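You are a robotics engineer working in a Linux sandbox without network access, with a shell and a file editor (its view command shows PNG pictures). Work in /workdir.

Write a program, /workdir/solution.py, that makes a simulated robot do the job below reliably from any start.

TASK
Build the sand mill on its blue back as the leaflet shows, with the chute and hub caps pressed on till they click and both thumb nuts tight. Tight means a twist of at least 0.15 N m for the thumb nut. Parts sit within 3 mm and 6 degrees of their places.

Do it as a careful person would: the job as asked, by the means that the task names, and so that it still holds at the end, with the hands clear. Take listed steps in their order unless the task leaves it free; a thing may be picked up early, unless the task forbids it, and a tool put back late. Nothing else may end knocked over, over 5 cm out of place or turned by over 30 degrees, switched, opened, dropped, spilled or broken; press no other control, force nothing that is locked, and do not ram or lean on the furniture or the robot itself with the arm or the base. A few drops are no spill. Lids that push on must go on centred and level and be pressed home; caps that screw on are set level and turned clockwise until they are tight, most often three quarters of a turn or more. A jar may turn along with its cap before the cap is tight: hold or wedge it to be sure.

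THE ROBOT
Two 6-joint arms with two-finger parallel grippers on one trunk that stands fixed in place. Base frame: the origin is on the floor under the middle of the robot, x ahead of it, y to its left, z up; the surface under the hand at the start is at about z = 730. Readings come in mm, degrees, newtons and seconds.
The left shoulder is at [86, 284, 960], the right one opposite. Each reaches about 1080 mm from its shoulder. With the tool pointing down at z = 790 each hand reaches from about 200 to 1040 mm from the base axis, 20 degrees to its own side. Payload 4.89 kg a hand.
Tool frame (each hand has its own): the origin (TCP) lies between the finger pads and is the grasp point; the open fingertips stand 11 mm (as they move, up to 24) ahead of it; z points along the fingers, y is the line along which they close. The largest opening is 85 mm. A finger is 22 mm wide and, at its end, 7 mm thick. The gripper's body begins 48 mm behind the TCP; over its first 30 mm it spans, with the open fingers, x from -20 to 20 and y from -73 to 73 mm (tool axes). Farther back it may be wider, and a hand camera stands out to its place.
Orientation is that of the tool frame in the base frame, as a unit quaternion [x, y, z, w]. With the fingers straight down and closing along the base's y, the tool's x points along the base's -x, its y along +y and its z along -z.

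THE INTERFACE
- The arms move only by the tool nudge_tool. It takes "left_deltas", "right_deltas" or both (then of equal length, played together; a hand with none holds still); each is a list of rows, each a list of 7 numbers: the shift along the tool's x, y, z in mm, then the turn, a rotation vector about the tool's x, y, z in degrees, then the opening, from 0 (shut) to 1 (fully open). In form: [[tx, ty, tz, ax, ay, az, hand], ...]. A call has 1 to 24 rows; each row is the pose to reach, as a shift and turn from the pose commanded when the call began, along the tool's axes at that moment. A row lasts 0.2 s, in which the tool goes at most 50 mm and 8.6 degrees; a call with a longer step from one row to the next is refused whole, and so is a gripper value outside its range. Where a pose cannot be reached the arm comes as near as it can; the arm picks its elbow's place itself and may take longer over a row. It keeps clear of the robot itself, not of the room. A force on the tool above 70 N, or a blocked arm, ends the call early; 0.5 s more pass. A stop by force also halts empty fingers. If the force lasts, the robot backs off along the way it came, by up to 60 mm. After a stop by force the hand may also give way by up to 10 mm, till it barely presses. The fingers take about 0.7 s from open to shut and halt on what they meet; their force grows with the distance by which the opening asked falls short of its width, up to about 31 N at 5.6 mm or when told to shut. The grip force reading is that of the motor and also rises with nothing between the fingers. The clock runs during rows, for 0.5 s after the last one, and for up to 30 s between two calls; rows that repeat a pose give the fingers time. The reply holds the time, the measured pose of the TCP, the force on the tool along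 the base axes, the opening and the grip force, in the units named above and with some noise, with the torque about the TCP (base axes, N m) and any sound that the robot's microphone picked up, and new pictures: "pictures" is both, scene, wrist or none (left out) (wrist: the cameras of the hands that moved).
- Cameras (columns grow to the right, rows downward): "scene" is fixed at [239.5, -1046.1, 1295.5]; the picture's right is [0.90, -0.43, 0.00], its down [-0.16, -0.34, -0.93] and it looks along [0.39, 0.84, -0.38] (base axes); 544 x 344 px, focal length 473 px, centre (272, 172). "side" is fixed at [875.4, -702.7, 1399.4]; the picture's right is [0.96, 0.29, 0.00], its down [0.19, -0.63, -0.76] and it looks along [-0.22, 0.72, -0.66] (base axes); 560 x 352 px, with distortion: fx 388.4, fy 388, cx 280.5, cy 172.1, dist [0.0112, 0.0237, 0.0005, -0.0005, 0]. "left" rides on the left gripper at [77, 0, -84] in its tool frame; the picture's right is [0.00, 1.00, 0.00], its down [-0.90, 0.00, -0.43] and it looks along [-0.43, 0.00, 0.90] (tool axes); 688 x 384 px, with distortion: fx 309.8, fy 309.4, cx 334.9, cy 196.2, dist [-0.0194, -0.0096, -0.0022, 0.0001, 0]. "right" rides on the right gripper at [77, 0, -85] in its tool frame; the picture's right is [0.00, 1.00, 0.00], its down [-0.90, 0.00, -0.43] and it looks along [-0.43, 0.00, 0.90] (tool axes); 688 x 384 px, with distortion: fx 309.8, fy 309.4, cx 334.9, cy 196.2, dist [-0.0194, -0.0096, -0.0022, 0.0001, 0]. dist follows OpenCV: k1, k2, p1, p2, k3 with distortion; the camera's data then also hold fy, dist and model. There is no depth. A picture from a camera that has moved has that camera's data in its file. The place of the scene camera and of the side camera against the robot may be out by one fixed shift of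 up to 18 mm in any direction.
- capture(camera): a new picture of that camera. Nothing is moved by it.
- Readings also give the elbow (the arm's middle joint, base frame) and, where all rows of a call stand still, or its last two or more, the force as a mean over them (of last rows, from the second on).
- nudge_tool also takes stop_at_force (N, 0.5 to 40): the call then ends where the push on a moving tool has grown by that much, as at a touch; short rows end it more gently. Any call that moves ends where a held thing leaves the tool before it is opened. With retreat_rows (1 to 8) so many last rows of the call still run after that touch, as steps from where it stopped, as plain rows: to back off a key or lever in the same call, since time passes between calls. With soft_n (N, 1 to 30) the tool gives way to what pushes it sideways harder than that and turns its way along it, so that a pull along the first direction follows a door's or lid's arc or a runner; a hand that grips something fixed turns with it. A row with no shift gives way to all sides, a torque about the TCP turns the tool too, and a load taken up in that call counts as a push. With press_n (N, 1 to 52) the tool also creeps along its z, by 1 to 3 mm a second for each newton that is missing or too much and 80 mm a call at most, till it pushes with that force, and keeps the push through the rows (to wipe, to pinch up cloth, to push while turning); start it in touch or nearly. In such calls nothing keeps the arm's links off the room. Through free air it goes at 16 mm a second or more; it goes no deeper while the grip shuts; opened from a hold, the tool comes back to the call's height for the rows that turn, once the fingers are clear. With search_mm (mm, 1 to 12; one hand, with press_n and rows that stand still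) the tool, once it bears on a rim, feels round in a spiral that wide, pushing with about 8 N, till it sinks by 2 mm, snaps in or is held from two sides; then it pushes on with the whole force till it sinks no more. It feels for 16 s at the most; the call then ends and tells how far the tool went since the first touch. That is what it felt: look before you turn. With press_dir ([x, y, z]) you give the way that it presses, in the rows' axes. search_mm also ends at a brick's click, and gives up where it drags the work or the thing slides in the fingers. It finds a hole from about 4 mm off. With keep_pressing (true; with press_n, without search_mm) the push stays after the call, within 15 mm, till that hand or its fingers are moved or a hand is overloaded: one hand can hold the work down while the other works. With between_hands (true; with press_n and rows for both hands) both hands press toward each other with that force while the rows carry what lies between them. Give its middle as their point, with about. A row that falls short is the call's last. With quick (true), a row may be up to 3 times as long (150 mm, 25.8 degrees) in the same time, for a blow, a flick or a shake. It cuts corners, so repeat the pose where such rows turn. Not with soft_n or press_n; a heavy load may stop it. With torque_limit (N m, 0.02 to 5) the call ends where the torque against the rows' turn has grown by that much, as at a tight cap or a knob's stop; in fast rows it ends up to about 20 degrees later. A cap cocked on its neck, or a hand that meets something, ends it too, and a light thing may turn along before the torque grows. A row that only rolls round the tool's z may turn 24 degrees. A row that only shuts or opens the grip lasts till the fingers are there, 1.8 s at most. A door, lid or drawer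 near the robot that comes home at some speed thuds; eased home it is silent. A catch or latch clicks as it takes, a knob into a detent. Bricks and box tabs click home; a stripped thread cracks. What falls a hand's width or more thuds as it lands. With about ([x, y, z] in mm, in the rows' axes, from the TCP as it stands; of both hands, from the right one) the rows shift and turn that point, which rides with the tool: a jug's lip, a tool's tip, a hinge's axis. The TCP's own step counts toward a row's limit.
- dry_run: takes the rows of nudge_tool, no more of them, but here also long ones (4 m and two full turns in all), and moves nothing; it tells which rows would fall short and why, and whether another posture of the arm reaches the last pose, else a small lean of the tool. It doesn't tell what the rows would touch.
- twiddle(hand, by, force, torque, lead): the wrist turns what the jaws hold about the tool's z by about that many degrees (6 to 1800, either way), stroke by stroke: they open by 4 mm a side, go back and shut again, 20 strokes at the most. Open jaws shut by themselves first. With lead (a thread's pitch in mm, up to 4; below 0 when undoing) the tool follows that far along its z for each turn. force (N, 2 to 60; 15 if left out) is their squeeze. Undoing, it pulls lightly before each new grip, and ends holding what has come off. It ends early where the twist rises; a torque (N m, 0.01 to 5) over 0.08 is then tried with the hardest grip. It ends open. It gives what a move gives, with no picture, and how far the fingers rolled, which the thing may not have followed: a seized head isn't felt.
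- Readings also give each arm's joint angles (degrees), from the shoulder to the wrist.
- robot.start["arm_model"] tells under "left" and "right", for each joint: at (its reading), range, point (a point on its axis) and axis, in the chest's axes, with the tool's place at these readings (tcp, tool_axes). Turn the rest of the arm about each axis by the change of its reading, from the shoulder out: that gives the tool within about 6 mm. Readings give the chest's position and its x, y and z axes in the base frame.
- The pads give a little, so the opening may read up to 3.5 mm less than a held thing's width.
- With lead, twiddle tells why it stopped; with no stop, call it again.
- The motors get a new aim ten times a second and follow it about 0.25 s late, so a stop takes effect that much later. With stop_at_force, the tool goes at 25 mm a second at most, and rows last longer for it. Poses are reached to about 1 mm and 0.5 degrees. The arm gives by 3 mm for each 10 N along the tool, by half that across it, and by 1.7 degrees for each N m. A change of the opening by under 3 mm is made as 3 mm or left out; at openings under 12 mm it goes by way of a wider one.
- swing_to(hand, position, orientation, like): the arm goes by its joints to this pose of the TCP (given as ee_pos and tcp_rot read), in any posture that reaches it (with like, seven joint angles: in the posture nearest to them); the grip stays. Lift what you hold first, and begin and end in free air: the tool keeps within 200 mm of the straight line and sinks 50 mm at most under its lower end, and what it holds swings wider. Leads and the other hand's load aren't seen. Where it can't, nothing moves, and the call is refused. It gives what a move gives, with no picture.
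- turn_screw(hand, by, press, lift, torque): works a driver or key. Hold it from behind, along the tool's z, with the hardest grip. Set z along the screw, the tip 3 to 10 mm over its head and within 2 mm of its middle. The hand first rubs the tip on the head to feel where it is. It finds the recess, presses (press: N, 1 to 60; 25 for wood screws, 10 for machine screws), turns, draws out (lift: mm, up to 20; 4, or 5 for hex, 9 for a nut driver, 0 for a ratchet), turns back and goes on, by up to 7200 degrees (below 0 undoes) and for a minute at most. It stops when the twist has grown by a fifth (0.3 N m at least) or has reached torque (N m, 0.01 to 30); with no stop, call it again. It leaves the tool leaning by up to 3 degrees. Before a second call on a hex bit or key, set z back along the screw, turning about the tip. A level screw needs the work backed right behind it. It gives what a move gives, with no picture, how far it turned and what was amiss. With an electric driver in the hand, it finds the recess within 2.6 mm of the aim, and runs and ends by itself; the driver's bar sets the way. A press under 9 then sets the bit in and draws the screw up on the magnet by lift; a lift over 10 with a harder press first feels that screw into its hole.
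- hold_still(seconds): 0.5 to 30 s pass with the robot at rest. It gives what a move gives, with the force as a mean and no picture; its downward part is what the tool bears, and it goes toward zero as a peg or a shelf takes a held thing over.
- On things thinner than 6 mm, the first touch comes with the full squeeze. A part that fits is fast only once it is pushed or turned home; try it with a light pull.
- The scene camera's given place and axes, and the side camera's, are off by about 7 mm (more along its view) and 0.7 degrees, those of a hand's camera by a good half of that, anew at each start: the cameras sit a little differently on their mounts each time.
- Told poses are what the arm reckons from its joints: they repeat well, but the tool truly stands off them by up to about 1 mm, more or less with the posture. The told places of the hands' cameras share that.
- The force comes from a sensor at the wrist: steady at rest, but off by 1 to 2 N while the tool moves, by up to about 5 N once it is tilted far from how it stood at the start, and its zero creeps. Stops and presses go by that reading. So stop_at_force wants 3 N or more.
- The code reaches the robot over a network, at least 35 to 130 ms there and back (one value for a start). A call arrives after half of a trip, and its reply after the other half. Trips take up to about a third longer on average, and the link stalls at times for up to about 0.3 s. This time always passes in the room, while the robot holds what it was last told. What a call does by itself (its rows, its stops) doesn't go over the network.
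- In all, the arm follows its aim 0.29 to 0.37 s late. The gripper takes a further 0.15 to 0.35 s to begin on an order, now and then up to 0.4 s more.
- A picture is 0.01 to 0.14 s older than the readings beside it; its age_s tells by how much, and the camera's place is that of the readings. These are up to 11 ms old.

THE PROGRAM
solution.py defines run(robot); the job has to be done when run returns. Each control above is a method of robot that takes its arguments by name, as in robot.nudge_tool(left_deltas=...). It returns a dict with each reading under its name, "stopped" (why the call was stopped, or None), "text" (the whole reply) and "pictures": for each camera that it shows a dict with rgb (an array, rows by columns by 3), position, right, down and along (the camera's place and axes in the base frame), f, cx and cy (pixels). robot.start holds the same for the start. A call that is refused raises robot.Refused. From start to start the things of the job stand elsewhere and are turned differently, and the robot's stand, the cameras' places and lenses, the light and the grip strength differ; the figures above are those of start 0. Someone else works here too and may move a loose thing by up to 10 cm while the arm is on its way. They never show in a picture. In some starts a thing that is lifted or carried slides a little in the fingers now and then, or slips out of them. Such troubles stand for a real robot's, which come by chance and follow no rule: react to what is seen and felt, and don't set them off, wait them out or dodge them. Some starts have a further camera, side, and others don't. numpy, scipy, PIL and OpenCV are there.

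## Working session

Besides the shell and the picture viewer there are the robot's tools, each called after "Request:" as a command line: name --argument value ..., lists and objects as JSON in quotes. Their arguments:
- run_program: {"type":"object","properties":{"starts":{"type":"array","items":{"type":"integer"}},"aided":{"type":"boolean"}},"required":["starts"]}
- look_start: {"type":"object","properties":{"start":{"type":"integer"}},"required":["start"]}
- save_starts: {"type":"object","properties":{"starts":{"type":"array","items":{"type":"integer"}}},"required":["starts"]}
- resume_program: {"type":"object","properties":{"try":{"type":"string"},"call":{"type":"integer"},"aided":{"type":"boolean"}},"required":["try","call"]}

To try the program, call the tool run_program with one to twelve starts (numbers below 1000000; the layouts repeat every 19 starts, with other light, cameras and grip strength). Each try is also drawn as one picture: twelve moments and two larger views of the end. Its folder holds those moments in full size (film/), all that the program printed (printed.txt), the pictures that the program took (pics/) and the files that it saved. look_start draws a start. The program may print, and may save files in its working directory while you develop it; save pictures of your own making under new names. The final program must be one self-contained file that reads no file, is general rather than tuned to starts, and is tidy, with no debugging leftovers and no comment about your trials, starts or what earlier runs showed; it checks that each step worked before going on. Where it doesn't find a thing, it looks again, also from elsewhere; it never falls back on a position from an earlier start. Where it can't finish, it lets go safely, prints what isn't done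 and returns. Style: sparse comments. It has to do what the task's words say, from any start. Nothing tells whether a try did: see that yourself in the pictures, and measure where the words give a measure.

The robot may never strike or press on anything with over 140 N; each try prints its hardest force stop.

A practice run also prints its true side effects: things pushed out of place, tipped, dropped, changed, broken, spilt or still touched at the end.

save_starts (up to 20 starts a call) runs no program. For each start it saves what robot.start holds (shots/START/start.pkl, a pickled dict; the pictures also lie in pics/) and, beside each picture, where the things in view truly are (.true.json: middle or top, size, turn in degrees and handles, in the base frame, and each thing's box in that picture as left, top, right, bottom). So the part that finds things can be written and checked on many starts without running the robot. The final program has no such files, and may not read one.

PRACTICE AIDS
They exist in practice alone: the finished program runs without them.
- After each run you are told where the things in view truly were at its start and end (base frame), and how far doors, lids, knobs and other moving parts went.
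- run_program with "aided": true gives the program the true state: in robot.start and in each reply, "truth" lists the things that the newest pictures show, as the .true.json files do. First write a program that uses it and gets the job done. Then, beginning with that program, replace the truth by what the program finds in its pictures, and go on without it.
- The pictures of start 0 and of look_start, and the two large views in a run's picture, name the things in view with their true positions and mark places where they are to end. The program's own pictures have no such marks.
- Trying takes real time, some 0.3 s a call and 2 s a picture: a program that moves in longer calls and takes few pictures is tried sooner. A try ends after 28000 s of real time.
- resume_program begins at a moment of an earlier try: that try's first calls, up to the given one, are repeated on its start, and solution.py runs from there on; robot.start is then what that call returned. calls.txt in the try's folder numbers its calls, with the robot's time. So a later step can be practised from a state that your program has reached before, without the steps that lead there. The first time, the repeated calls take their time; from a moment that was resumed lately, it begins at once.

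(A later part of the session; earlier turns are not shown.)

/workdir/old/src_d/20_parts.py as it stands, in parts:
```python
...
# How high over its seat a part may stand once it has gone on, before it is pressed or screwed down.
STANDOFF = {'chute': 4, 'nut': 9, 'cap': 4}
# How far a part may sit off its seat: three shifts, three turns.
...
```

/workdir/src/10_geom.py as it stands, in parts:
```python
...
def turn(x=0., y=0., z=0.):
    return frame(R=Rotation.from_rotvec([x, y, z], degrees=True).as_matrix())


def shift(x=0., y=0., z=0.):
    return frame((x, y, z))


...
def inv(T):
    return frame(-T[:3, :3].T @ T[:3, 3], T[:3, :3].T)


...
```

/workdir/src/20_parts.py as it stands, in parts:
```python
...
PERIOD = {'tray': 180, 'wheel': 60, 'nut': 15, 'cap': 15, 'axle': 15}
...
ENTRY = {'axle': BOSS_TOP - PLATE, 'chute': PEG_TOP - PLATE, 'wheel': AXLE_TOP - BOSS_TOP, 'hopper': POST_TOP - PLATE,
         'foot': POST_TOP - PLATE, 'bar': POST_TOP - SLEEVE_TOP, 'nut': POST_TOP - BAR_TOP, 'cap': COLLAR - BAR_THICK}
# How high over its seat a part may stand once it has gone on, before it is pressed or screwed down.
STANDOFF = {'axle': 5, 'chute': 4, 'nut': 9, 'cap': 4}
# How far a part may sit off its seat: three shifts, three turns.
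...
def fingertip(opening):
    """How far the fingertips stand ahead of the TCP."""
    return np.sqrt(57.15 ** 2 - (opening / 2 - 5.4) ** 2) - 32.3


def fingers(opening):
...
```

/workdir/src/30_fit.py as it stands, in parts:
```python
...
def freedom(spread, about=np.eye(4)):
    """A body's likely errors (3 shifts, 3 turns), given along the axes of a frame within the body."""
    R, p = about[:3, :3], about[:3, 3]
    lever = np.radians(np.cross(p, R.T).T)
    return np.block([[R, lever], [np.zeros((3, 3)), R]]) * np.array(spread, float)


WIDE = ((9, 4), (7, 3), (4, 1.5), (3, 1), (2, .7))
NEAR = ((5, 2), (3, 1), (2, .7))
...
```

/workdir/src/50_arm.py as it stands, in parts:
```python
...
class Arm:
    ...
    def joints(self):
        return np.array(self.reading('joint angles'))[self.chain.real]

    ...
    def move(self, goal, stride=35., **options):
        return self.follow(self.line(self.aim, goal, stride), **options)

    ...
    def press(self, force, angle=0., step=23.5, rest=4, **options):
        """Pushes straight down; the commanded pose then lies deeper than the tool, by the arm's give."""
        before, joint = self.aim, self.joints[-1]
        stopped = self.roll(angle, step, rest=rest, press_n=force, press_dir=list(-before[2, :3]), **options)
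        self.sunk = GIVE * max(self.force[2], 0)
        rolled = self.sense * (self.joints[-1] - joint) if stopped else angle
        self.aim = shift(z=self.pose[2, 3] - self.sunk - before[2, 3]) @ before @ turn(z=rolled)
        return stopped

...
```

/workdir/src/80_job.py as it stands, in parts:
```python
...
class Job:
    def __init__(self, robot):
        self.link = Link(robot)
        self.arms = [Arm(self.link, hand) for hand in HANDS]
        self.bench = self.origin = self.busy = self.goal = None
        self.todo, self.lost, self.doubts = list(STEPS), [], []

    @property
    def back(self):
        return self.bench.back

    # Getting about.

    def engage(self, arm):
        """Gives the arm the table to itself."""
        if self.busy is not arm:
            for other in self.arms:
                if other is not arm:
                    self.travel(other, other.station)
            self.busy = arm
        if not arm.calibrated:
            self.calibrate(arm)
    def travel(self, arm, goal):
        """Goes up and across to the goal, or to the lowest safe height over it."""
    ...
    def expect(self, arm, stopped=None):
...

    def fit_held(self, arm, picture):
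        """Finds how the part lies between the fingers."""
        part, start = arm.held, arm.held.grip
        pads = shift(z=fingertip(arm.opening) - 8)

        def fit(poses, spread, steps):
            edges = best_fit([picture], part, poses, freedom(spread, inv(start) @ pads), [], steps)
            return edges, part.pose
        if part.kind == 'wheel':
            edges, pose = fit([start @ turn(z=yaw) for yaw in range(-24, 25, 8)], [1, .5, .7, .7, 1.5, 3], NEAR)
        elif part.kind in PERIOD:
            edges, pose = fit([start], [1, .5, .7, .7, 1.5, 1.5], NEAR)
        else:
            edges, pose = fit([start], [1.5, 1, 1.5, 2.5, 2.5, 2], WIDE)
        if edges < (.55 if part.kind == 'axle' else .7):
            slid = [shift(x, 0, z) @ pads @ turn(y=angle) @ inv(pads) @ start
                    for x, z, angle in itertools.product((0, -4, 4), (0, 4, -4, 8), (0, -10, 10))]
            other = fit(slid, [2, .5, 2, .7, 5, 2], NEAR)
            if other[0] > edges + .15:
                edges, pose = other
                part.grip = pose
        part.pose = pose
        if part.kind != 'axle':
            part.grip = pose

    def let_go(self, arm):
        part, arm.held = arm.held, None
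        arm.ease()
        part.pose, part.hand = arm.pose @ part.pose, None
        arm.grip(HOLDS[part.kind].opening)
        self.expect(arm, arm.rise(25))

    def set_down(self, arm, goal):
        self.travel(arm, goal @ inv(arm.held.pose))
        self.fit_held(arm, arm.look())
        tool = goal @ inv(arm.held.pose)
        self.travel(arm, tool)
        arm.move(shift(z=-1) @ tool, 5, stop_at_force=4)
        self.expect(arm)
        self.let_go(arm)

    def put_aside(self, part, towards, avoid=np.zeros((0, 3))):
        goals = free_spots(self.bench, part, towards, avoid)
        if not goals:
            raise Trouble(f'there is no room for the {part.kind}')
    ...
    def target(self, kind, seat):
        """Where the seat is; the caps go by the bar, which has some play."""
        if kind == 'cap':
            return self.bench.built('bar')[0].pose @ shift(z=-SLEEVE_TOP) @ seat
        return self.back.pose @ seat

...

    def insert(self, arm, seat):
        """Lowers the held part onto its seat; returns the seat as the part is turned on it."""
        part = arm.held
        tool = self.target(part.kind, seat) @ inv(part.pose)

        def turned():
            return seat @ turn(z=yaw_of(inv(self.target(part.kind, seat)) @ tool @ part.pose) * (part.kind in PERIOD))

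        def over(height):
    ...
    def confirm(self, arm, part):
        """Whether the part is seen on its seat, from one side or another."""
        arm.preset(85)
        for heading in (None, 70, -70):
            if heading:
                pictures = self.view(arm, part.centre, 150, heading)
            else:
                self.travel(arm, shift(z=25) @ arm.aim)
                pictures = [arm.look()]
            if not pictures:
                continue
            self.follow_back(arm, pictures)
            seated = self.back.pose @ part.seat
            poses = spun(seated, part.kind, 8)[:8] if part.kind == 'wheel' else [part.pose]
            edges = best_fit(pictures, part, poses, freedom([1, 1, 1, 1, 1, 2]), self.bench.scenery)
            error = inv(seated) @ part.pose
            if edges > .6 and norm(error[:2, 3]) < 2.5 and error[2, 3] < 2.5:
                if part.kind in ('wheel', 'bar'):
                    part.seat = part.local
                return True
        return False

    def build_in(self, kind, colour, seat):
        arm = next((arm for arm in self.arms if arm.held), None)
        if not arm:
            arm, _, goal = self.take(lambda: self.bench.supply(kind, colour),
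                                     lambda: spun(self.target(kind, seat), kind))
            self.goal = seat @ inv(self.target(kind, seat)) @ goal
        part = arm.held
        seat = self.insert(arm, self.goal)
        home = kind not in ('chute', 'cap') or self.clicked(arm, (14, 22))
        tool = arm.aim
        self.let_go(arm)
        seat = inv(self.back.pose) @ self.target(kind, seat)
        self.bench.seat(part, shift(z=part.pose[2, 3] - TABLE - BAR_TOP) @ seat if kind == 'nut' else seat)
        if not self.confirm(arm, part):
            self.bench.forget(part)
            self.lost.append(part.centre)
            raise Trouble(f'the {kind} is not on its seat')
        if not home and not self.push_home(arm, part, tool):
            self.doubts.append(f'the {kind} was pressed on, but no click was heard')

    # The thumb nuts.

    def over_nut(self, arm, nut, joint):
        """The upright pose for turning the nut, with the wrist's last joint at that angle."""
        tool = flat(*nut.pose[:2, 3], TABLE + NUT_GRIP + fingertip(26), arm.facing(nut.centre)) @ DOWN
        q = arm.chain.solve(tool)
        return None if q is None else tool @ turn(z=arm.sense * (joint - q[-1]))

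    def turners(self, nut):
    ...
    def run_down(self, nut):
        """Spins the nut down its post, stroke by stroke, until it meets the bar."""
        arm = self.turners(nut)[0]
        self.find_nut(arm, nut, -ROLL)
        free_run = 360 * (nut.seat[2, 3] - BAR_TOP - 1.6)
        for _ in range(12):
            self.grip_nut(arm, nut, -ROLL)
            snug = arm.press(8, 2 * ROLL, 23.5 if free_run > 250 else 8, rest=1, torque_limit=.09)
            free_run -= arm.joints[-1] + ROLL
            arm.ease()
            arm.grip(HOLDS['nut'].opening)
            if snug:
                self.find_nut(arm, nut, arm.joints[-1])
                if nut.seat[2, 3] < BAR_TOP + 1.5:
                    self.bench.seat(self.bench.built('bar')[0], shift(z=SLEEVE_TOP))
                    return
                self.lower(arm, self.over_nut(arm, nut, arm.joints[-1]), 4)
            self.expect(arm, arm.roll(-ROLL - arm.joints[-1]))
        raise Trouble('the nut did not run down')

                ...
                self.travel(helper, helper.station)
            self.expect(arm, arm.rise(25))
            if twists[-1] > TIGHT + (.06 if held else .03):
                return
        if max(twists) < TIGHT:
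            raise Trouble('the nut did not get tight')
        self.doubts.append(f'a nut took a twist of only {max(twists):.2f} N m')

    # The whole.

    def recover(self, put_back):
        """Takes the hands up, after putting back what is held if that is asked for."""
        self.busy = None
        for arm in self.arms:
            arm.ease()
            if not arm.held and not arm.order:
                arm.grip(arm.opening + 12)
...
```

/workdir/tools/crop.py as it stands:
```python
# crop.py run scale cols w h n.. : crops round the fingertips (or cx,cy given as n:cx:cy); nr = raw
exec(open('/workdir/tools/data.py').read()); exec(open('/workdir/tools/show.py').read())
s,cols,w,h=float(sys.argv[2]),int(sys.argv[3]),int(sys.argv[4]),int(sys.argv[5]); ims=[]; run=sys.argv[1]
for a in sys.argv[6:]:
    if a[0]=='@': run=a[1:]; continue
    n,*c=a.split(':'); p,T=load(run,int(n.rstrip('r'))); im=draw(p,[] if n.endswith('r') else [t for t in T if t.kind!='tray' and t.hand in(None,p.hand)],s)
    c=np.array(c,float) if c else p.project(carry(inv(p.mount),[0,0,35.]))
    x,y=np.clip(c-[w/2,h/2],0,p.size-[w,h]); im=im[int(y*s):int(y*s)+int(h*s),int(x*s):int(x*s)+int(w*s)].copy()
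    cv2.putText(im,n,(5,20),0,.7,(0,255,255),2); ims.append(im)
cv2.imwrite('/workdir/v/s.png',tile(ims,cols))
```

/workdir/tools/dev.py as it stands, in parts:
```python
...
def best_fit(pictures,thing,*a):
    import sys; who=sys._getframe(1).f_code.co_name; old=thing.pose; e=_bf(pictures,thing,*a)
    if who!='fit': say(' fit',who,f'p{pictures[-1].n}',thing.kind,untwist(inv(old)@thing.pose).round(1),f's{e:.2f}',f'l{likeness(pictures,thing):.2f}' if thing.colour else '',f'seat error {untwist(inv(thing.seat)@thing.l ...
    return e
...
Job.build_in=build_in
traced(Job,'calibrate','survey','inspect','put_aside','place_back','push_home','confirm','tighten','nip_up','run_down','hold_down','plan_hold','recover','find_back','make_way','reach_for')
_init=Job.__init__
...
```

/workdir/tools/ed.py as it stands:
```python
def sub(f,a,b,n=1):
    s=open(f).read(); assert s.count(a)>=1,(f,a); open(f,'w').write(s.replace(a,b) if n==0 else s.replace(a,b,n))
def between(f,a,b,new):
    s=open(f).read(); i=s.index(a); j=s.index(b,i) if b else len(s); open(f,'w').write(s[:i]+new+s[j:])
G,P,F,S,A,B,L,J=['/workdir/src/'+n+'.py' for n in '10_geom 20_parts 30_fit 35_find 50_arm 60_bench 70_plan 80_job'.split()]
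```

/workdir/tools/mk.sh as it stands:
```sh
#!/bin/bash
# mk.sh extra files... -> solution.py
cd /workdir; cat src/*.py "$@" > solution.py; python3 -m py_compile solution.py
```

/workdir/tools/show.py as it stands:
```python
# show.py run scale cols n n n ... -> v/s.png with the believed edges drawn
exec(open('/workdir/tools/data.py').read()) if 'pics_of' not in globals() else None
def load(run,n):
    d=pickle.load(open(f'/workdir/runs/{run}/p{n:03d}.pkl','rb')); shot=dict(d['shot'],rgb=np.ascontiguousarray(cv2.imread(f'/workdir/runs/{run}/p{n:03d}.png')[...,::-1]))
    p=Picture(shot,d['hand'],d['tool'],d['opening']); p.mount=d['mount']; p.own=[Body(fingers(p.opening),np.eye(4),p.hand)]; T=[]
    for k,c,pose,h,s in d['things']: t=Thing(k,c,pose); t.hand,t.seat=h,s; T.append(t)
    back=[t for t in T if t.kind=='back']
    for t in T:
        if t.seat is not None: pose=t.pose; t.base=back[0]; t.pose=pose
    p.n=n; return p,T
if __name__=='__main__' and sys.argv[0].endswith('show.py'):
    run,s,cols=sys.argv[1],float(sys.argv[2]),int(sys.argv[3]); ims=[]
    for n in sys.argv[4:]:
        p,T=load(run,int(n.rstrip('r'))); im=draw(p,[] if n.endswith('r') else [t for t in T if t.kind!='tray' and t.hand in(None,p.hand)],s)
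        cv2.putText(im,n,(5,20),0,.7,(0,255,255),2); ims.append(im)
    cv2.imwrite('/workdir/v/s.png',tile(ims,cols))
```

```bash
cd /workdir && awk '/STEP 10/,0' runs/019_start60/dev.txt | grep -v "fit fit_back\|held p\|plan " | cut -c1-165 | sed -n 1,75p
```

```text
[262 t407 r620] STEP 10 nut yellow
[262 t407 r621] inspect l nut[812.6 165.3 734.   -6.4] [812.6 165.3 761.4 -26.6]
[264 t411 r626]   fit shows p78 nut [-0.3  0.5  0.   0.   0.  -0. ] s0.66 l0.81 
[264 t411 r626]  = True
[264 t411 r626] reach_for l nut[812.4 165.9 734.   -6.4] [812.4 165.9 761.4 -26.6] 38
[267 t416 r632]   fit shows p79 nut [-0.2 -0.3  0.   0.   0.  -0. ] s0.67 l0.80 
[268 t418 r634]  = True
[273 t427 r648]   ~inhand p80 thumb nut [-0.6 -0.4 19.1] tilt 5 believed [ 0.  -0.  19.9] 0
[276 t430 r655]   ~inhand p81 thumb nut [-1.   0.2 19.1] tilt 7 believed [ 4.2  0.2 14.7] 0
[276 t430 r655]  fit line_up p81 back [-0.3  0.2  0.   0.   0.  -0. ] s0.96/262 chute s0.89/47 hopper s0.76/325 foot s0.00/0 bar s0.90/260 axle s0.50/12 axle s0.00/0
[279 t433 r665]   ~inhand p82 thumb nut [-0.6  0.3 18.2] tilt 2 believed [ 4.2  0.1 14.6] 0
[279 t433 r665]  fit line_up p82 back [ 0.2 -0.1  0.   0.   0.   0. ] s0.95/259 chute s0.92/48 hopper s0.76/327 foot s0.00/0 bar s0.89/249 axle s0.42/12 axle s0.00/0
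[282 t436 r672]   ~inhand p83 thumb nut [-0.9  0.7 18.3] tilt 4 believed [ 3.5 -0.  14.5] 0
[282 t436 r672]  fit line_up p83 back [-0.   0.3  0.   0.   0.   0. ] s0.89/264 chute s0.95/63 hopper s0.75/318 foot s0.08/1 bar s0.89/254 axle s0.33/12 axle s0.00/0
[285 t439 r681]   ~inhand p84 thumb nut [-0.9  0.7 18.3] tilt 4 believed [ 3.6 -0.1 14.5] 0
[285 t439 r681]  fit line_up p84 back [-0.2 -0.   0.   0.   0.  -0.2] s0.88/262 chute s0.94/64 hopper s0.76/326 foot s0.08/1 bar s0.90/255 axle s0.75/12 axle s0.00/0
[288 t441 r686]   ~inhand p85 thumb nut [-1.2  0.7 18.2] tilt 4 believed [ 3.5 -0.1 14.4] 0
[288 t441 r687]  fit line_up p85 back [ 0.3 -0.   0.   0.   0.   0.1] s0.86/262 chute s0.94/63 hopper s0.74/314 foot s0.08/1 bar s0.91/247 axle s0.67/12 axle s0.00/0
[291 t444 r697]   ~inhand p86 thumb nut [-0.8 -0.1 18.2] tilt 4 believed [ 3.5 -0.1 14.5] 0
[291 t444 r697]  fit line_up p86 back [ 0.1 -0.6  0.   0.   0.   0.1] s0.87/262 chute s0.95/63 hopper s0.74/317 foot s0.08/1 bar s0.90/249 axle s0.58/12 axle s0.00/0
[294 t447 r704]   ~inhand p87 thumb nut [-0.6  0.2 18.1] tilt 4 believed [ 3.4 -0.1 14.5] 0
[294 t447 r704]  fit line_up p87 back [-0.5  0.2  0.   0.   0.  -0.2] s0.86/264 chute s0.96/68 hopper s0.76/318 foot s0.25/3 bar s0.93/248 axle s0.67/12 axle s0.00/0
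[297 t450 r713]   ~inhand p88 thumb nut [-0.7  0.4 18.2] tilt 4 believed [ 3.4 -0.1 14.5] 0
[297 t450 r713]  fit line_up p88 back [ 0.1  0.1  0.   0.   0.  -0. ] s0.87/260 chute s0.97/62 hopper s0.72/313 foot s0.17/2 bar s0.92/249 axle s0.58/12 axle s0.00/0
[300 t452 r719]   ~inhand p89 thumb nut [-0.8  0.  18.1] tilt 3 believed [ 3.4 -0.1 14.5] 0
[300 t452 r720]  fit line_up p89 back [ 0.3 -0.   0.   0.   0.   0.1] s0.87/262 chute s0.97/62 hopper s0.75/315 foot s0.08/1 bar s0.91/250 axle s0.67/12 axle s0.00/0
[303 t454 r727]   ~inhand p90 thumb nut [-1.4 -0.2 18.4] tilt 4 believed [ 3.5 -0.1 14.5] 0
[303 t454 r728]  fit line_up p90 back [ 0.1 -0.4  0.   0.   0.  -0.2] s0.87/261 chute s0.97/61 hopper s0.74/326 foot s0.08/1 bar s0.90/248 axle s0.50/12 axle s0.00/0
[306 t457 r734]   ~inhand p91 thumb nut [-1.  -0.3 18.7] tilt 4 believed [ 3.5 -0.1 14.4] 0
[306 t457 r735]  fit line_up p91 back [ 0.4 -0.3  0.   0.   0.   0.1] s0.85/262 chute s0.96/70 hopper s0.75/326 foot s0.25/3 bar s0.94/243 axle s0.50/12 axle s0.00/0
[309 t460 r743]   ~inhand p92 thumb nut [-1.6  0.5 18.6] tilt 4 believed [ 3.5 -0.1 14.4] 0
[309 t460 r743]  fit line_up p92 back [0.1 0.1 0.  0.  0.  0.1] s0.87/263 chute s0.94/69 hopper s0.76/327 foot s0.25/3 bar s0.91/250 axle s0.50/12 axle s0.00/0 axle 
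[312 t463 r750]   ~inhand p93 thumb nut [-1.4 -0.1 18.6] tilt 4 believed [ 3.5 -0.1 14.5] 0
[312 t463 r750]  fit line_up p93 back [ 0.1 -0.1  0.   0.   0.   0. ] s0.87/265 chute s0.93/67 hopper s0.76/328 foot s0.33/4 bar s0.89/243 axle s0.58/12 axle s0.00/0
[315 t466 r760]   ~true p94 red paddle wheel [551.0, 493.0, 758.0] yaw -22.0 tilt 0 [743.0, 773.0]
[315 t466 r760]   ~true p94 sand hopper [492.0, 504.0, 755.0] yaw 68.0 tilt 0 [735.0, 776.0]
[315 t466 r760]   ~inhand p94 thumb nut [-0.3 -0.1 18.1] tilt 3 believed [ 3.4 -0.1 14.6] 0
[315 t466 r761]  fit line_up p94 back [ 0.3 -0.7  0.   0.   0.  -0.3] s0.88/265 chute s0.93/71 hopper s0.74/318 foot s0.17/2 bar s0.92/248 axle s0.75/12 axle s0.00/0
[318 t468 r769]   ~inhand p95 thumb nut [-0.6  0.5 18.4] tilt 4 believed [ 3.3 -0.1 14.6] 0
[318 t468 r770]  fit line_up p95 back [-0.3  0.1  0.   0.   0.   0. ] s0.84/264 chute s0.93/71 hopper s0.77/328 foot s0.25/3 bar s0.93/246 axle s0.67/12 axle s0.00/0
[320 t470 r773]   ~inhand p96 thumb nut [-1.3  0.5 18.4] tilt 3 believed [ 3.1 -0.2 14.8] 0
[320 t470 r774]  fit line_up p96 back [-0.1  0.3  0.   0.   0.   0. ] s0.87/264 chute s0.97/73 hopper s0.76/317 foot s0.25/3 bar s0.94/235 axle s0.50/12 axle s0.00/0
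[323 t473 r783]   ~inhand p97 thumb nut [-1.5  0.6 18.4] tilt 4 believed [ 3.1 -0.1 14.8] 0
[323 t473 r784]  fit line_up p97 back [0.1 0.2 0.  0.  0.  0.1] s0.81/256 chute s0.98/58 hopper s0.71/324 foot s0.17/2 bar s0.90/251 axle s0.50/12 axle s0.00/0 axle 
[324 t475 r786] PRINT Trying again: the nut did not go onto its seat.
[324 t475 r786] recover False
[328 t479 r792] STEP 10 nut yellow
[330 t480 r795]   ~inhand p98 thumb nut [-0.5  0.3 18.4] tilt 3 believed [ 3.1 -0.2 14.8] 0
[333 t483 r802]   ~inhand p99 thumb nut [-1.   0.2 18.2] tilt 4 believed [ 3.1 -0.1 15. ] 0
[333 t483 r802]  fit line_up p99 back [0.1 0.3 0.  0.  0.  0.1] s0.89/264 chute s0.95/57 hopper s0.69/311 foot s0.33/4 bar s0.92/252 axle s0.67/12 axle s0.00/0 axle 
[336 t486 r809]   ~inhand p100 thumb nut [-1.2  0.  18.3] tilt 3 believed [ 2.8 -0.1 15.2] 0
[336 t486 r809]  fit line_up p100 back [0.2 0.  0.  0.  0.  0. ] s0.89/260 chute s0.92/51 hopper s0.76/326 foot s0.17/2 bar s0.92/253 axle s0.42/12 axle s0.00/0 axle
[339 t489 r815]   ~inhand p101 thumb nut [-1.4  0.1 17.9] tilt 3 believed [ 2.8 -0.  15.2] 0
[339 t489 r815]  fit line_up p101 back [-0.1 -0.   0.   0.   0.  -0. ] s0.89/264 chute s0.94/54 hopper s0.73/316 foot s0.25/3 bar s0.92/252 axle s0.67/12 axle s0.00/
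[342 t491 r823]   ~inhand p102 thumb nut [-1.3  0.2 18.3] tilt 3 believed [ 2.7 -0.  15.4] 0
[342 t491 r823]  fit line_up p102 back [-0.1 -0.1  0.   0.   0.   0. ] s0.88/260 chute s0.92/50 hopper s0.75/326 foot s0.17/2 bar s0.91/252 axle s0.50/12 axle s0.00/
[345 t494 r830]   ~inhand p103 thumb nut [-1.6  0.  18.3] tilt 3 believed [ 2.6 -0.  15.4] 0
[345 t494 r830]  fit line_up p103 back [ 0.   0.3  0.   0.   0.  -0.1] s0.91/263 chute s0.93/54 hopper s0.73/328 foot s0.17/2 bar s0.93/255 axle s0.67/12 axle s0.00/
[348 t496 r837]   ~inhand p104 thumb nut [-1.4  0.5 18.4] tilt 3 believed [ 2.5  0.  15.6] 0
[348 t496 r837]  fit line_up p104 back [ 0.3 -0.2  0.   0.   0.   0.1] s0.90/261 chute s0.94/52 hopper s0.75/330 foot s0.08/1 bar s0.88/249 axle s0.42/12 axle s0.00/
[351 t499 r843]   ~inhand p105 thumb nut [-1.5  0.1 18.2] tilt 3 believed [ 2.4  0.  15.7] 0
[351 t499 r843]  fit line_up p105 back [-0.4  0.   0.   0.   0.  -0.1] s0.89/264 chute s0.91/56 hopper s0.73/312 foot s0.25/3 bar s0.94/254 axle s0.75/12 axle s0.00/
[354 t502 r849]   ~inhand p106 thumb nut [-0.6  0.6 18. ] tilt 3 believed [ 2.3  0.  15.8] 0
[354 t502 r850]  fit line_up p106 back [ 0.2 -0.   0.   0.   0.  -0. ] s0.87/256 chute s0.96/45 hopper s0.75/325 foot s0.08/1 bar s0.92/251 axle s0.67/12 axle s0.00/
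[357 t504 r856]   ~inhand p107 thumb nut [-0.8  0.4 18.6] tilt 3 believed [ 2.2 -0.  15.8] 0
[357 t504 r857]  fit line_up p107 back [ 0.1 -0.2  0.   0.   0.   0.2] s0.91/262 chute s0.92/53 hopper s0.75/328 foot s0.17/2 bar s0.92/255 axle s0.25/12 axle s0.00/
[360 t507 r863]   ~inhand p108 thumb nut [-1.4  0.4 18.3] tilt 3 believed [ 2.2  0.  15.9] 0
[360 t507 r863]  fit line_up p108 back [-0.2  0.1  0.   0.   0.  -0.2] s0.91/258 chute s0.93/44 hopper s0.70/330 foot s0.00/0 bar s0.90/263 axle s0.42/12 axle s0.00/
[363 t509 r871]   ~inhand p109 thumb nut [-0.9  0.4 18.3] tilt 3 believed [ 2.2  0.  15.9] 0
[363 t509 r871]  fit line_up p109 back [ 0.2 -0.1  0.   0.   0.   0.2] s0.90/263 chute s0.93/54 hopper s0.74/328 foot s0.17/2 bar s0.94/255 axle s0.42/12 axle s0.00/
[366 t512 r877]   ~true p110 sand mill back [582.0, 468.0, 762.0] yaw 68.0 tilt 0 [730.0, 794.0]
[366 t512 r877]   ~inhand p110 thumb nut [-1.3  0.1 18.4] tilt 3 believed [ 2.1  0.1 16. ] 0
[366 t512 r878]  fit line_up p110 back [ 0.   0.3  0.   0.   0.  -0.2] s0.87/259 chute s0.94/50 hopper s0.68/332 foot s0.08/1 bar s0.91/253 axle s0.50/12 axle s0.00/
[369 t514 r885]   ~inhand p111 thumb nut [-1.2  0.4 18.4] tilt 3 believed [ 2.1  0.  16. ] 0
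[369 t514 r886]  fit line_up p111 back [0.1 0.1 0.  0.  0.  0.1] s0.93/267 chute s0.94/53 hopper s0.71/326 foot s0.25/3 bar s0.93/255 axle s0.42/12 axle s0.00/0 axle
```

```bash
cd /workdir && sed -n '136,160p' runs/019_start83/dev.txt | cut -c1-165; sed -n '75,92p' runs/019_start83/dev.txt | cut -c1-165
```

```text
[146 t241 r336] STEP 2 axle None
[146 t241 r336] survey ((-23.12 301.96 320) (16.88 101.96 380))
[150 t247 r345]   missing [('axle', None)]
[150 t247 r345] survey ((-121.88 -340.41 320) (-81.88 -140.41 380))
[155 t256 r357]   missing [('axle', None)]
[155 t256 r357] survey ((-73.12 321.96 240) (76.88 321.96 250))
[160 t265 r368]   missing [('axle', None)]
[160 t265 r368] survey ((-171.88 -360.41 240) (-21.88 -360.41 250))
[165 t274 r380]   missing [('axle', None)]
[165 t274 r380] survey ((156.88 311.96 380) (-43.12 111.96 250) (56.88 111.96 280))
[172 t286 r396]   new stand[772.  339.4 734.   90.6]
[172 t286 r396]  plan l axle 0.2 lean 0 head 7/-6 0.0s
[172 t286 r396] inspect l stand[772.  339.4 734.   90.6] [772.  339.4 788.8   0. ]
[174 t288 r400]   fit shows p59 stand [-0.1 -3.1  0.   0.   0.  -0. ] s0.03  
[174 t288 r400]  = False
[174 t288 r400] survey ((-88.77 213.81 340) (-88.77 213.81 250))
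[178 t292 r406]   missing [('axle', None)]
[178 t292 r406] survey ((-23.12 301.96 320) (16.88 101.96 380))
[182 t296 r413]   missing [('axle', None)]
[182 t296 r413] survey ((-121.88 -340.41 320) (-81.88 -140.41 380))
[187 t305 r426]   missing [('axle', None)]
[187 t305 r426] survey ((-73.12 321.96 240) (76.88 321.96 250))
[192 t313 r438]   missing [('axle', None)]
[192 t313 r438] survey ((-171.88 -360.41 240) (-21.88 -360.41 250))
[197 t322 r450]   missing [('axle', None)]
[95 t167 r231] STEP 0 axle None
[95 t167 r231]  plan l axle 0.1 lean 0 head 3/3 0.0s
[95 t167 r232] inspect l stand[772.5 390.4 734.   90.6] [772.5 390.4 788.8   0. ]
[98 t172 r236]   missing [('axle', None)]
[98 t172 r236]   fit shows p34 stand [-0.1 -0.1  0.   0.   0.   0. ] s0.86  
[98 t172 r236]  = True
[98 t172 r236]  plan l axle 0.1 lean 0 head 3/3 0.0s
[98 t172 r236] reach_for l stand[772.6 390.3 734.   90.6] [772.6 390.3 788.8   0. ] 22
[101 t176 r240]   fit shows p35 stand [ 0.2 -0.   0.   0.   0.   0. ] s0.80  
[102 t178 r242]  = True
[107 t186 r250]   ~inhand p36 steel axle [-0.6 -0.5 29.3] tilt 0 believed [ 0.  0. 29.] 0
[107 t186 r250]  held p36 [-0.5 -0.3 -0.1  0.1 -0.   0. ] s0.94/52  w6.0
[107 t186 r250]  fit fit_back p36 back [-0.  -0.1  0.   0.   0.   0. ] s0.96/999
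[110 t191 r257]   ~true p37 steel axle [783.0, 136.0, 747.0] yaw -97.0 tilt 88 [742.0, 751.0]
[110 t191 r257]   ~inhand p37 steel axle [-0.7  0.7 28.1] tilt 0 believed [-0.5 -0.3 28.9] 0
[110 t191 r257]  held p37 [ 0.2  0.3 -0.  -0.3  0.4 -0. ] s0.85/48  w6.0
[110 t191 r257]  fit line_up p37 back [-0.2 -0.4  0.   0.   0.  -0. ] s0.87/963
[113 t194 r262]   ~true p38 sand mill back [756.0, 99.0, 762.0] yaw 10.0 tilt 0 [730.0, 794.0]
```

```bash
cd /workdir && grep "held p8[0-3]" runs/019_start60/dev.txt | cut -c1-150; grep "inhand" runs/019_start60/dev.txt | awk '{print $0}' | cut -c1-140 | sed -n '10,34p' | awk 'NR%2==1'; python3 tools/crop.py 019_start60 5 3 90 110 80r 80 81
```

```text
[273 t427 r648]  held p80 [ 4.2  0.2 -5.3  0.3  4.9 -0.1] s0.72/132 l0.70 w26.8
[276 t430 r655]  held p81 [ 0.1 -0.1 -0.   0.4 -0.1 -0.2] s0.67/132 l0.68 w26.8
[279 t433 r665]  held p82 [-0.7 -0.1 -0.1  0.   1.6 -0.1] s0.73/132 l0.67 w26.0
[282 t436 r672]  held p83 [ 0.1 -0.  -0.   0.2  0.4 -0.1] s0.68/132 l0.68 w26.0
[114 t179 r249]   ~inhand p37 sand chute [-13.2   3.5  24.2] tilt 1 believed [-12.2   3.2  23.9] 0
[120 t188 r261]   ~inhand p39 sand chute [-12.2   3.6  24.3] tilt 1 believed [-12.3   3.2  24.6] 0
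[142 t221 r311]   ~inhand p44 red paddle wheel [-0.6 -0.2 18.4] tilt 1 believed [-0.2  0.  18.6] 0
[161 t252 r360]   ~inhand p49 yellow paddle wheel [-0.5  0.2 18.2] tilt 0 believed [ 0.  -0.  18.3] 0
[167 t261 r377]   ~inhand p51 yellow paddle wheel [-0.4  0.6 18.1] tilt 0 believed [-0.5  0.1 18.7] 0
[186 t289 r421]   ~inhand p56 green paddle wheel [-0.2  0.3 17.9] tilt 0 believed [ 0.1  0.  19.1] 0
[205 t320 r471]   ~inhand p61 sand hopper [ 8.7  0.7 15.5] tilt 0 believed [ 9.  -0.  14.3] 0
[211 t330 r490]   ~inhand p63 sand hopper [ 8.6  0.1 14.6] tilt 0 believed [ 9.1  0.  15.7] 0
[230 t358 r535]   ~inhand p68 mill foot [-1.1  7.6 26.6] tilt 1 believed [-0.   8.1 25.5] 0
[235 t366 r551]   ~inhand p70 mill foot [-0.7  8.  25.8] tilt 0 believed [-0.3  8.1 26.5] 0
[254 t397 r599]   ~inhand p75 cross bar [30.6  6.8 18.9] tilt 0 believed [31.5  6.2 19. ] 0
[273 t427 r648]   ~inhand p80 thumb nut [-0.6 -0.4 19.1] tilt 5 believed [ 0.  -0.  19.9] 0
[279 t433 r665]   ~inhand p82 thumb nut [-0.6  0.3 18.2] tilt 2 believed [ 4.2  0.1 14.6] 0
```

View /workdir/v/s.png

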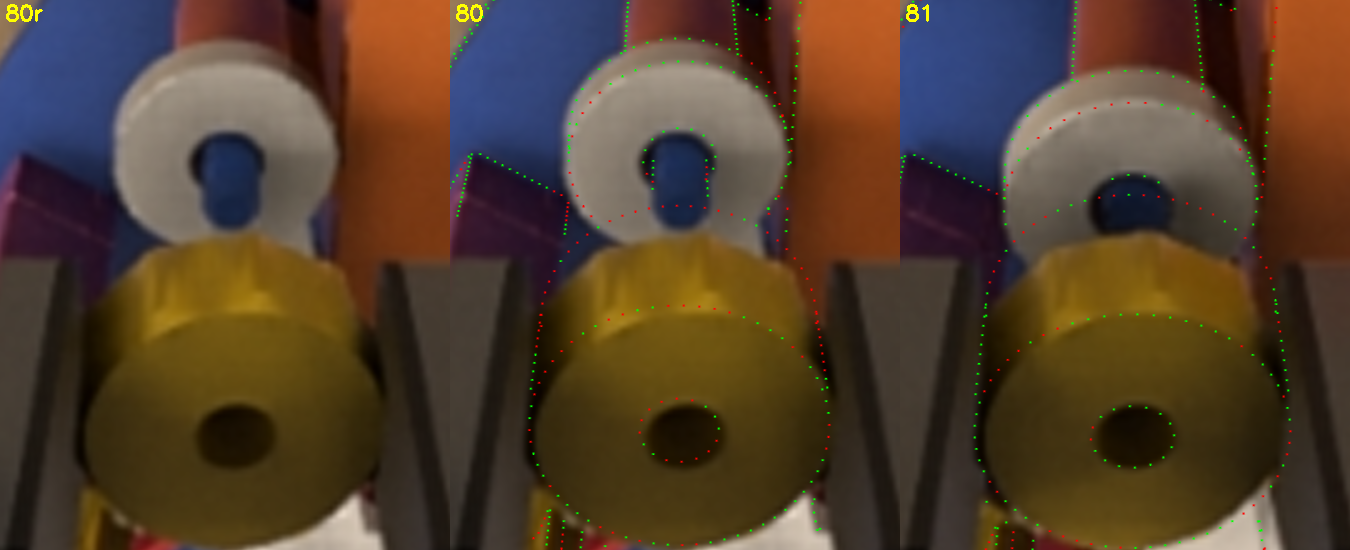

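```bash
cd /workdir && awk '/STEP 10/,0' runs/019_start60/dev.txt | grep -v "fit fit_back\|held p\|plan \|line_up\|inhand" | cut -c1-150 | sed -n '14,62p'
```

```text
[379 t524 r910] PRINT Trying again: the nut did not go onto its seat.
[379 t524 r910] recover True
[387 t537 r932]   let_go at [-191.  -328.3    5.9    0.1    0.1  -74. ]
[389 t540 r936] STEP 10 nut yellow
[389 t540 r936] inspect l nut[812.4 165.9 735.9  -6.3] [812.5 165.8 763.3 -63.7]
[392 t543 r940]    ~true p116 thumb nut [816.0, 167.0, 741.0] yaw -41.0 tilt 0 [734.0, 749.0]
[392 t543 r940]   fit shows p116 nut [ 1.5  0.7  0.  -0.   0.   0. ] s0.72 l0.80 
[392 t543 r940]  = True
[392 t543 r940] reach_for l nut[814.  166.4 735.9  -6.3] [814.1 166.3 763.3 -63.7] 38
[395 t548 r945]   fit shows p117 nut [-0.4 -0.1 -0.  -0.   0.   3.4] s0.70 l0.78 
[396 t550 r947]  = True
[425 t581 r1019]   ~true p126 mill foot [684.0, 426.0, 756.0] yaw 68.0 tilt 0 [735.0, 776.0]
[425 t581 r1019]   ~true p126 sand chute [537.0, 451.0, 752.0] yaw 67.0 tilt 0 [735.0, 769.0]
[425 t581 r1020]  let_go at [-31.8  89.1  59.2   0.3   1.5 -89.8]
[427 t585 r1028] confirm l nut[488.1 472.1 789.2 -22.2]
[429 t586 r1030]    ~true p127 steel axle [590.0, 450.0, 761.0] yaw -67.0 tilt 0 [735.0, 787.0]
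[429 t586 r1030]    ~true p127 thumb nut [489.0, 473.0, 795.0] yaw -58.0 tilt 0 [788.0, 803.0]
[429 t586 r1030]   fit confirm p127 nut [-0.2 -0.2  0.4 -0.5  0.  -0. ] s0.77 l0.77 seat error [-0.4 -0.2 -0.6 -0.5  0.  -0. ]
[429 t586 r1030]  = True
[429 t586 r1030] run_down nut[487.8 472.  788.6 -22.3]
[434 t594 r1040]   fit find_nut p129 back [0.2 0.1 0.  0.  0.  0.1] s0.99/178 chute s0.84/212 hopper s0.88/301 foot s0.80/44 bar s0.85/758 nut s0.74/1
[437 t599 r1053]  ! left hand out of reach, approached as far as the arm can: row 1 (row 1: joint 6 at its end (1 is at the shoulder); short by 0.0 mm
[437 t599 r1053]   press 8 330 -> z814.2 j6 -175.3 F[-1.8  1.7  4.6] Tz 0.03 w26.0 
[440 t605 r1070]  ! left hand out of reach, approached as far as the arm can: row 1 (row 1: joint 6 at its end (1 is at the shoulder); short by 1.0 mm
[443 t609 r1082]  ! left hand out of reach, approached as far as the arm can: row 1 (row 1: joint 6 at its end (1 is at the shoulder); short by 0.0 mm
[443 t609 r1082]   press 8 330 -> z814.6 j6 -175.4 F[-0.4  0.3  5.5] Tz 0.0 w25.2 
[446 t614 r1100]  ! left hand out of reach, approached as far as the arm can: row 1 (row 1: joint 6 at its end (1 is at the shoulder); short by 1.0 mm
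[449 t619 r1110]  ! left hand out of reach, approached as far as the arm can: row 1 (row 1: joint 6 at its end (1 is at the shoulder); short by 0.0 mm
[449 t619 r1110]   press 8 330 -> z814.0 j6 -175.4 F[-0.9  2.1  6.2] Tz 0.02 w26.0 
[452 t626 r1129]  ! left hand out of reach, approached as far as the arm can: row 1 (row 1: joint 6 at its end (1 is at the shoulder); short by 1.0 mm
[455 t630 r1140]  ! left hand out of reach, approached as far as the arm can: row 1 (row 1: joint 6 at its end (1 is at the shoulder); short by 0.0 mm
[455 t630 r1140]   press 8 330 -> z813.7 j6 -175.3 F[-0.8  2.5  3. ] Tz 0.02 w26.5 
[458 t636 r1155]  ! left hand out of reach, approached as far as the arm can: row 1 (row 1: joint 6 at its end (1 is at the shoulder); short by 1.0 mm
[461 t640 r1167]  ! left hand out of reach, approached as far as the arm can: row 1 (row 1: joint 6 at its end (1 is at the shoulder); short by 0.0 mm
[461 t640 r1167]   press 8 330 -> z813.9 j6 -175.6 F[-0.4  1.5  2.7] Tz 0.01 w25.5 
[464 t646 r1184]  ! left hand out of reach, approached as far as the arm can: row 1 (row 1: joint 6 at its end (1 is at the shoulder); short by 1.0 mm
[467 t650 r1196]  ! left hand out of reach, approached as far as the arm can: row 1 (row 1: joint 6 at its end (1 is at the shoulder); short by 0.0 mm
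[467 t650 r1196]   press 8 330 -> z814.0 j6 -175.5 F[-0.4  1.   3.3] Tz 0.01 w26.0 
[470 t656 r1213]  ! left hand out of reach, approached as far as the arm can: row 1 (row 1: joint 6 at its end (1 is at the shoulder); short by 1.0 mm
[473 t660 r1223]  ! left hand out of reach, approached as far as the arm can: row 1 (row 1: joint 6 at its end (1 is at the shoulder); short by 0.0 mm
[473 t660 r1223]   press 8 330 -> z814.2 j6 -175.5 F[-0.5  1.2  3.4] Tz 0.02 w26.5 
[476 t667 r1245]  ! left hand out of reach, approached as far as the arm can: row 1 (row 1: joint 6 at its end (1 is at the shoulder); short by 1.0 mm
[479 t671 r1255]  ! left hand out of reach, approached as far as the arm can: row 1 (row 1: joint 6 at its end (1 is at the shoulder); short by 0.0 mm
[479 t671 r1255]   press 8 330 -> z814.4 j6 -175.4 F[-0.2  1.9  2.5] Tz 0.02 w26.0 
[482 t678 r1273]  ! left hand out of reach, approached as far as the arm can: row 1 (row 1: joint 6 at its end (1 is at the shoulder); short by 1.0 mm
[485 t682 r1283]  ! left hand out of reach, approached as far as the arm can: row 1 (row 1: joint 6 at its end (1 is at the shoulder); short by 0.0 mm
[485 t682 r1283]   press 8 330 -> z814.3 j6 -175.5 F[-1.1  1.6  5.3] Tz 0.02 w25.5 
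[488 t688 r1301]  ! left hand out of reach, approached as far as the arm can: row 1 (row 1: joint 6 at its end (1 is at the shoulder); short by 1.0 mm
[491 t692 r1311]  ! left hand out of reach, approached as far as the arm can: row 1 (row 1: joint 6 at its end (1 is at the shoulder); short by 0.0 mm
```

```bash
cd /workdir && cat > /tmp/ed5.py <<'E'
exec(open('/workdir/tools/ed.py').read())
sub(P,"STANDOFF = {'axle': 5, 'chute'","STANDOFF = {'chute'")
sub(A,'''    @property
    def force(self):''','''    @property
    def wrist(self):
        """The last joint's angle, counted round the tool's z."""
        return self.sense * self.joints[-1]

    @property
    def force(self):''')
sub(A,"before, joint = self.aim, self.joints[-1]","before, wrist = self.aim, self.wrist")
sub(A,"rolled = self.sense * (self.joints[-1] - joint) if stopped else angle","rolled = self.wrist - wrist if stopped else angle")
s=open(J).read(); i=s.index('    # The thumb nuts.'); j=s.index('    # The whole.')
t=s[i:j].replace('arm.joints[-1]','arm.wrist').replace('turn(z=arm.sense * (joint - q[-1]))','turn(z=wrist - arm.sense * q[-1])').replace("with the wrist's last joint at that angle","with the wrist at that angle")
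import re
t=re.sub(r'\bjoint\b','wrist',t)
open(J,'w').write(s[:i]+t+s[j:])
between(J,'''    def fit_held(self, arm, picture):''','''    def let_go(''','''    def fit_held(self, arm, picture):
        """Finds how the part lies between the fingers. An axle's mirror shank shows too little to follow it far."""
        part, start = arm.held, arm.held.grip
        pads = shift(z=fingertip(arm.opening) - 8)

        def fit(poses, spread, steps=NEAR):
            edges = best_fit([picture], part, poses, freedom(spread, inv(start) @ pads), self.bench.scenery, steps)
            return edges, part.pose
        if part.kind == 'axle':
            fit([start], [.6, .4, .5, .2, .2, 0], NEAR[1:])
            return
        if part.kind == 'wheel':
            edges, pose = fit([start @ turn(z=yaw) for yaw in range(-24, 25, 8)], [1, .5, .7, .7, 1.5, 3])
        elif part.kind in PERIOD:
            edges, pose = fit([start], [.6, .5, .7, .7, 2.5, 1.5])
        else:
            edges, pose = fit([start], [1.5, 1, 1.5, 2.5, 2.5, 2], WIDE)
        if edges < (.58 if part.kind in ('nut', 'cap') else .68):
            slid = [shift(*-drop * arm.pose[2, :3] * [1, 0, 1]) @ pads @ turn(y=angle) @ inv(pads) @ start
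                    for drop, angle in itertools.product((0, 3, 6, 10), (0, -8, 8, -16, 16))]
            other = fit(slid, [.6, .5, 1.5, .7, 4, 2])
            edges, pose = other if other[0] > edges + .12 else (edges, pose)
        part.pose = part.grip = pose

''')
sub(J,'''        self.expect(arm)
        self.let_go(arm)

    def put_aside''','''        self.expect(arm)
        part = arm.held
        self.let_go(arm)
        part.pose = shift(*(part.pose - goal)[:2, 3]) @ goal

    def put_aside''')
sub(J,'''    def insert(self, arm, seat):''','''    def gauge(self, arm, seat):
        """Touches the top of the boss with the held axle, to learn how far that sticks out."""
        part = arm.held
        tool = self.back.pose @ shift(x=5, z=ENTRY['axle']) @ seat @ inv(part.grip)
        self.travel(arm, tool)
        if arm.move(shift(z=-6) @ tool, 3, stop_at_force=4):
            self.expect(arm)
            part.pose = part.grip = part.grip @ shift(z=tool[2, 3] - arm.pose[2, 3] - .4)

    def insert(self, arm, seat):''')
sub(J,'''            self.goal = seat @ inv(self.target(kind, seat)) @ goal
''','''            self.goal = seat @ inv(self.target(kind, seat)) @ goal
        elif kind == 'axle':
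            self.gauge(arm, self.goal)
''')
sub(J,"        for heading in (None, 70, -70):","        for heading in (None, 70, -70)[part.kind == 'axle':]:")
D='/workdir/tools/dev.py'
sub(D,"'run_down',","'run_down','gauge',")
E
python3 /tmp/ed5.py; echo "DEV['until']=10" > /tmp/u10.py; tools/mk.sh tools/dev.py /tmp/u10.py; sed -n '/# The thumb nuts/,/# The whole/p' src/80_job.py | grep -n "wrist" | cut -c1-140
```

```text
3:    def over_nut(self, arm, nut, wrist):
4:        """The upright pose for turning the nut, with the wrist at that angle."""
7:        return None if q is None else tool @ turn(z=wrist - arm.sense * q[-1])
16:    def find_nut(self, arm, nut, wrist):
19:        self.travel(arm, self.over_nut(arm, nut, wrist))
21:        self.travel(arm, self.over_nut(arm, nut, wrist))
22:        self.lower(arm, shift(z=18) @ self.over_nut(arm, nut, wrist))
26:    def grip_nut(self, arm, nut, wrist):
27:        self.lower(arm, self.over_nut(arm, nut, wrist), 4)
41:            free_run -= arm.wrist + ROLL
45:                self.find_nut(arm, nut, arm.wrist)
49:                self.lower(arm, self.over_nut(arm, nut, arm.wrist), 4)
50:            self.expect(arm, arm.roll(-ROLL - arm.wrist))
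54:        """An arm and its wrist's angle for tightening the nut, the other arm, and its poses for holding the mill."""
58:            wrist = min(range(-ROLL, ROLL - 90, 15), key=lambda wrist: self.over_nut(
59:                arm, nut, wrist + 30)[:3, 0] @ (other.centre - nut.centre))
60:            busy = np.vstack([arm.bulk(self.over_nut(arm, nut, wrist + more)) for more in (0, 45, 90)])
63:                return arm, wrist, helper, [inv(self.back.pose) @ rest for rest in rests]
79:        zero, twists, last = arm.twist, [0], min(arm.wrist + 90, ROLL)
80:        while arm.wrist < last and twists[-1] < FIRM and (len(twists) < 3 or twists[-1] > twists[-3] + .02):
89:            arm, wrist, helper, rests = self.plan_hold(nut)
90:            self.find_nut(arm, nut, wrist + 5 * attempt)
91:            self.grip_nut(arm, nut, wrist + 5 * attempt)
```

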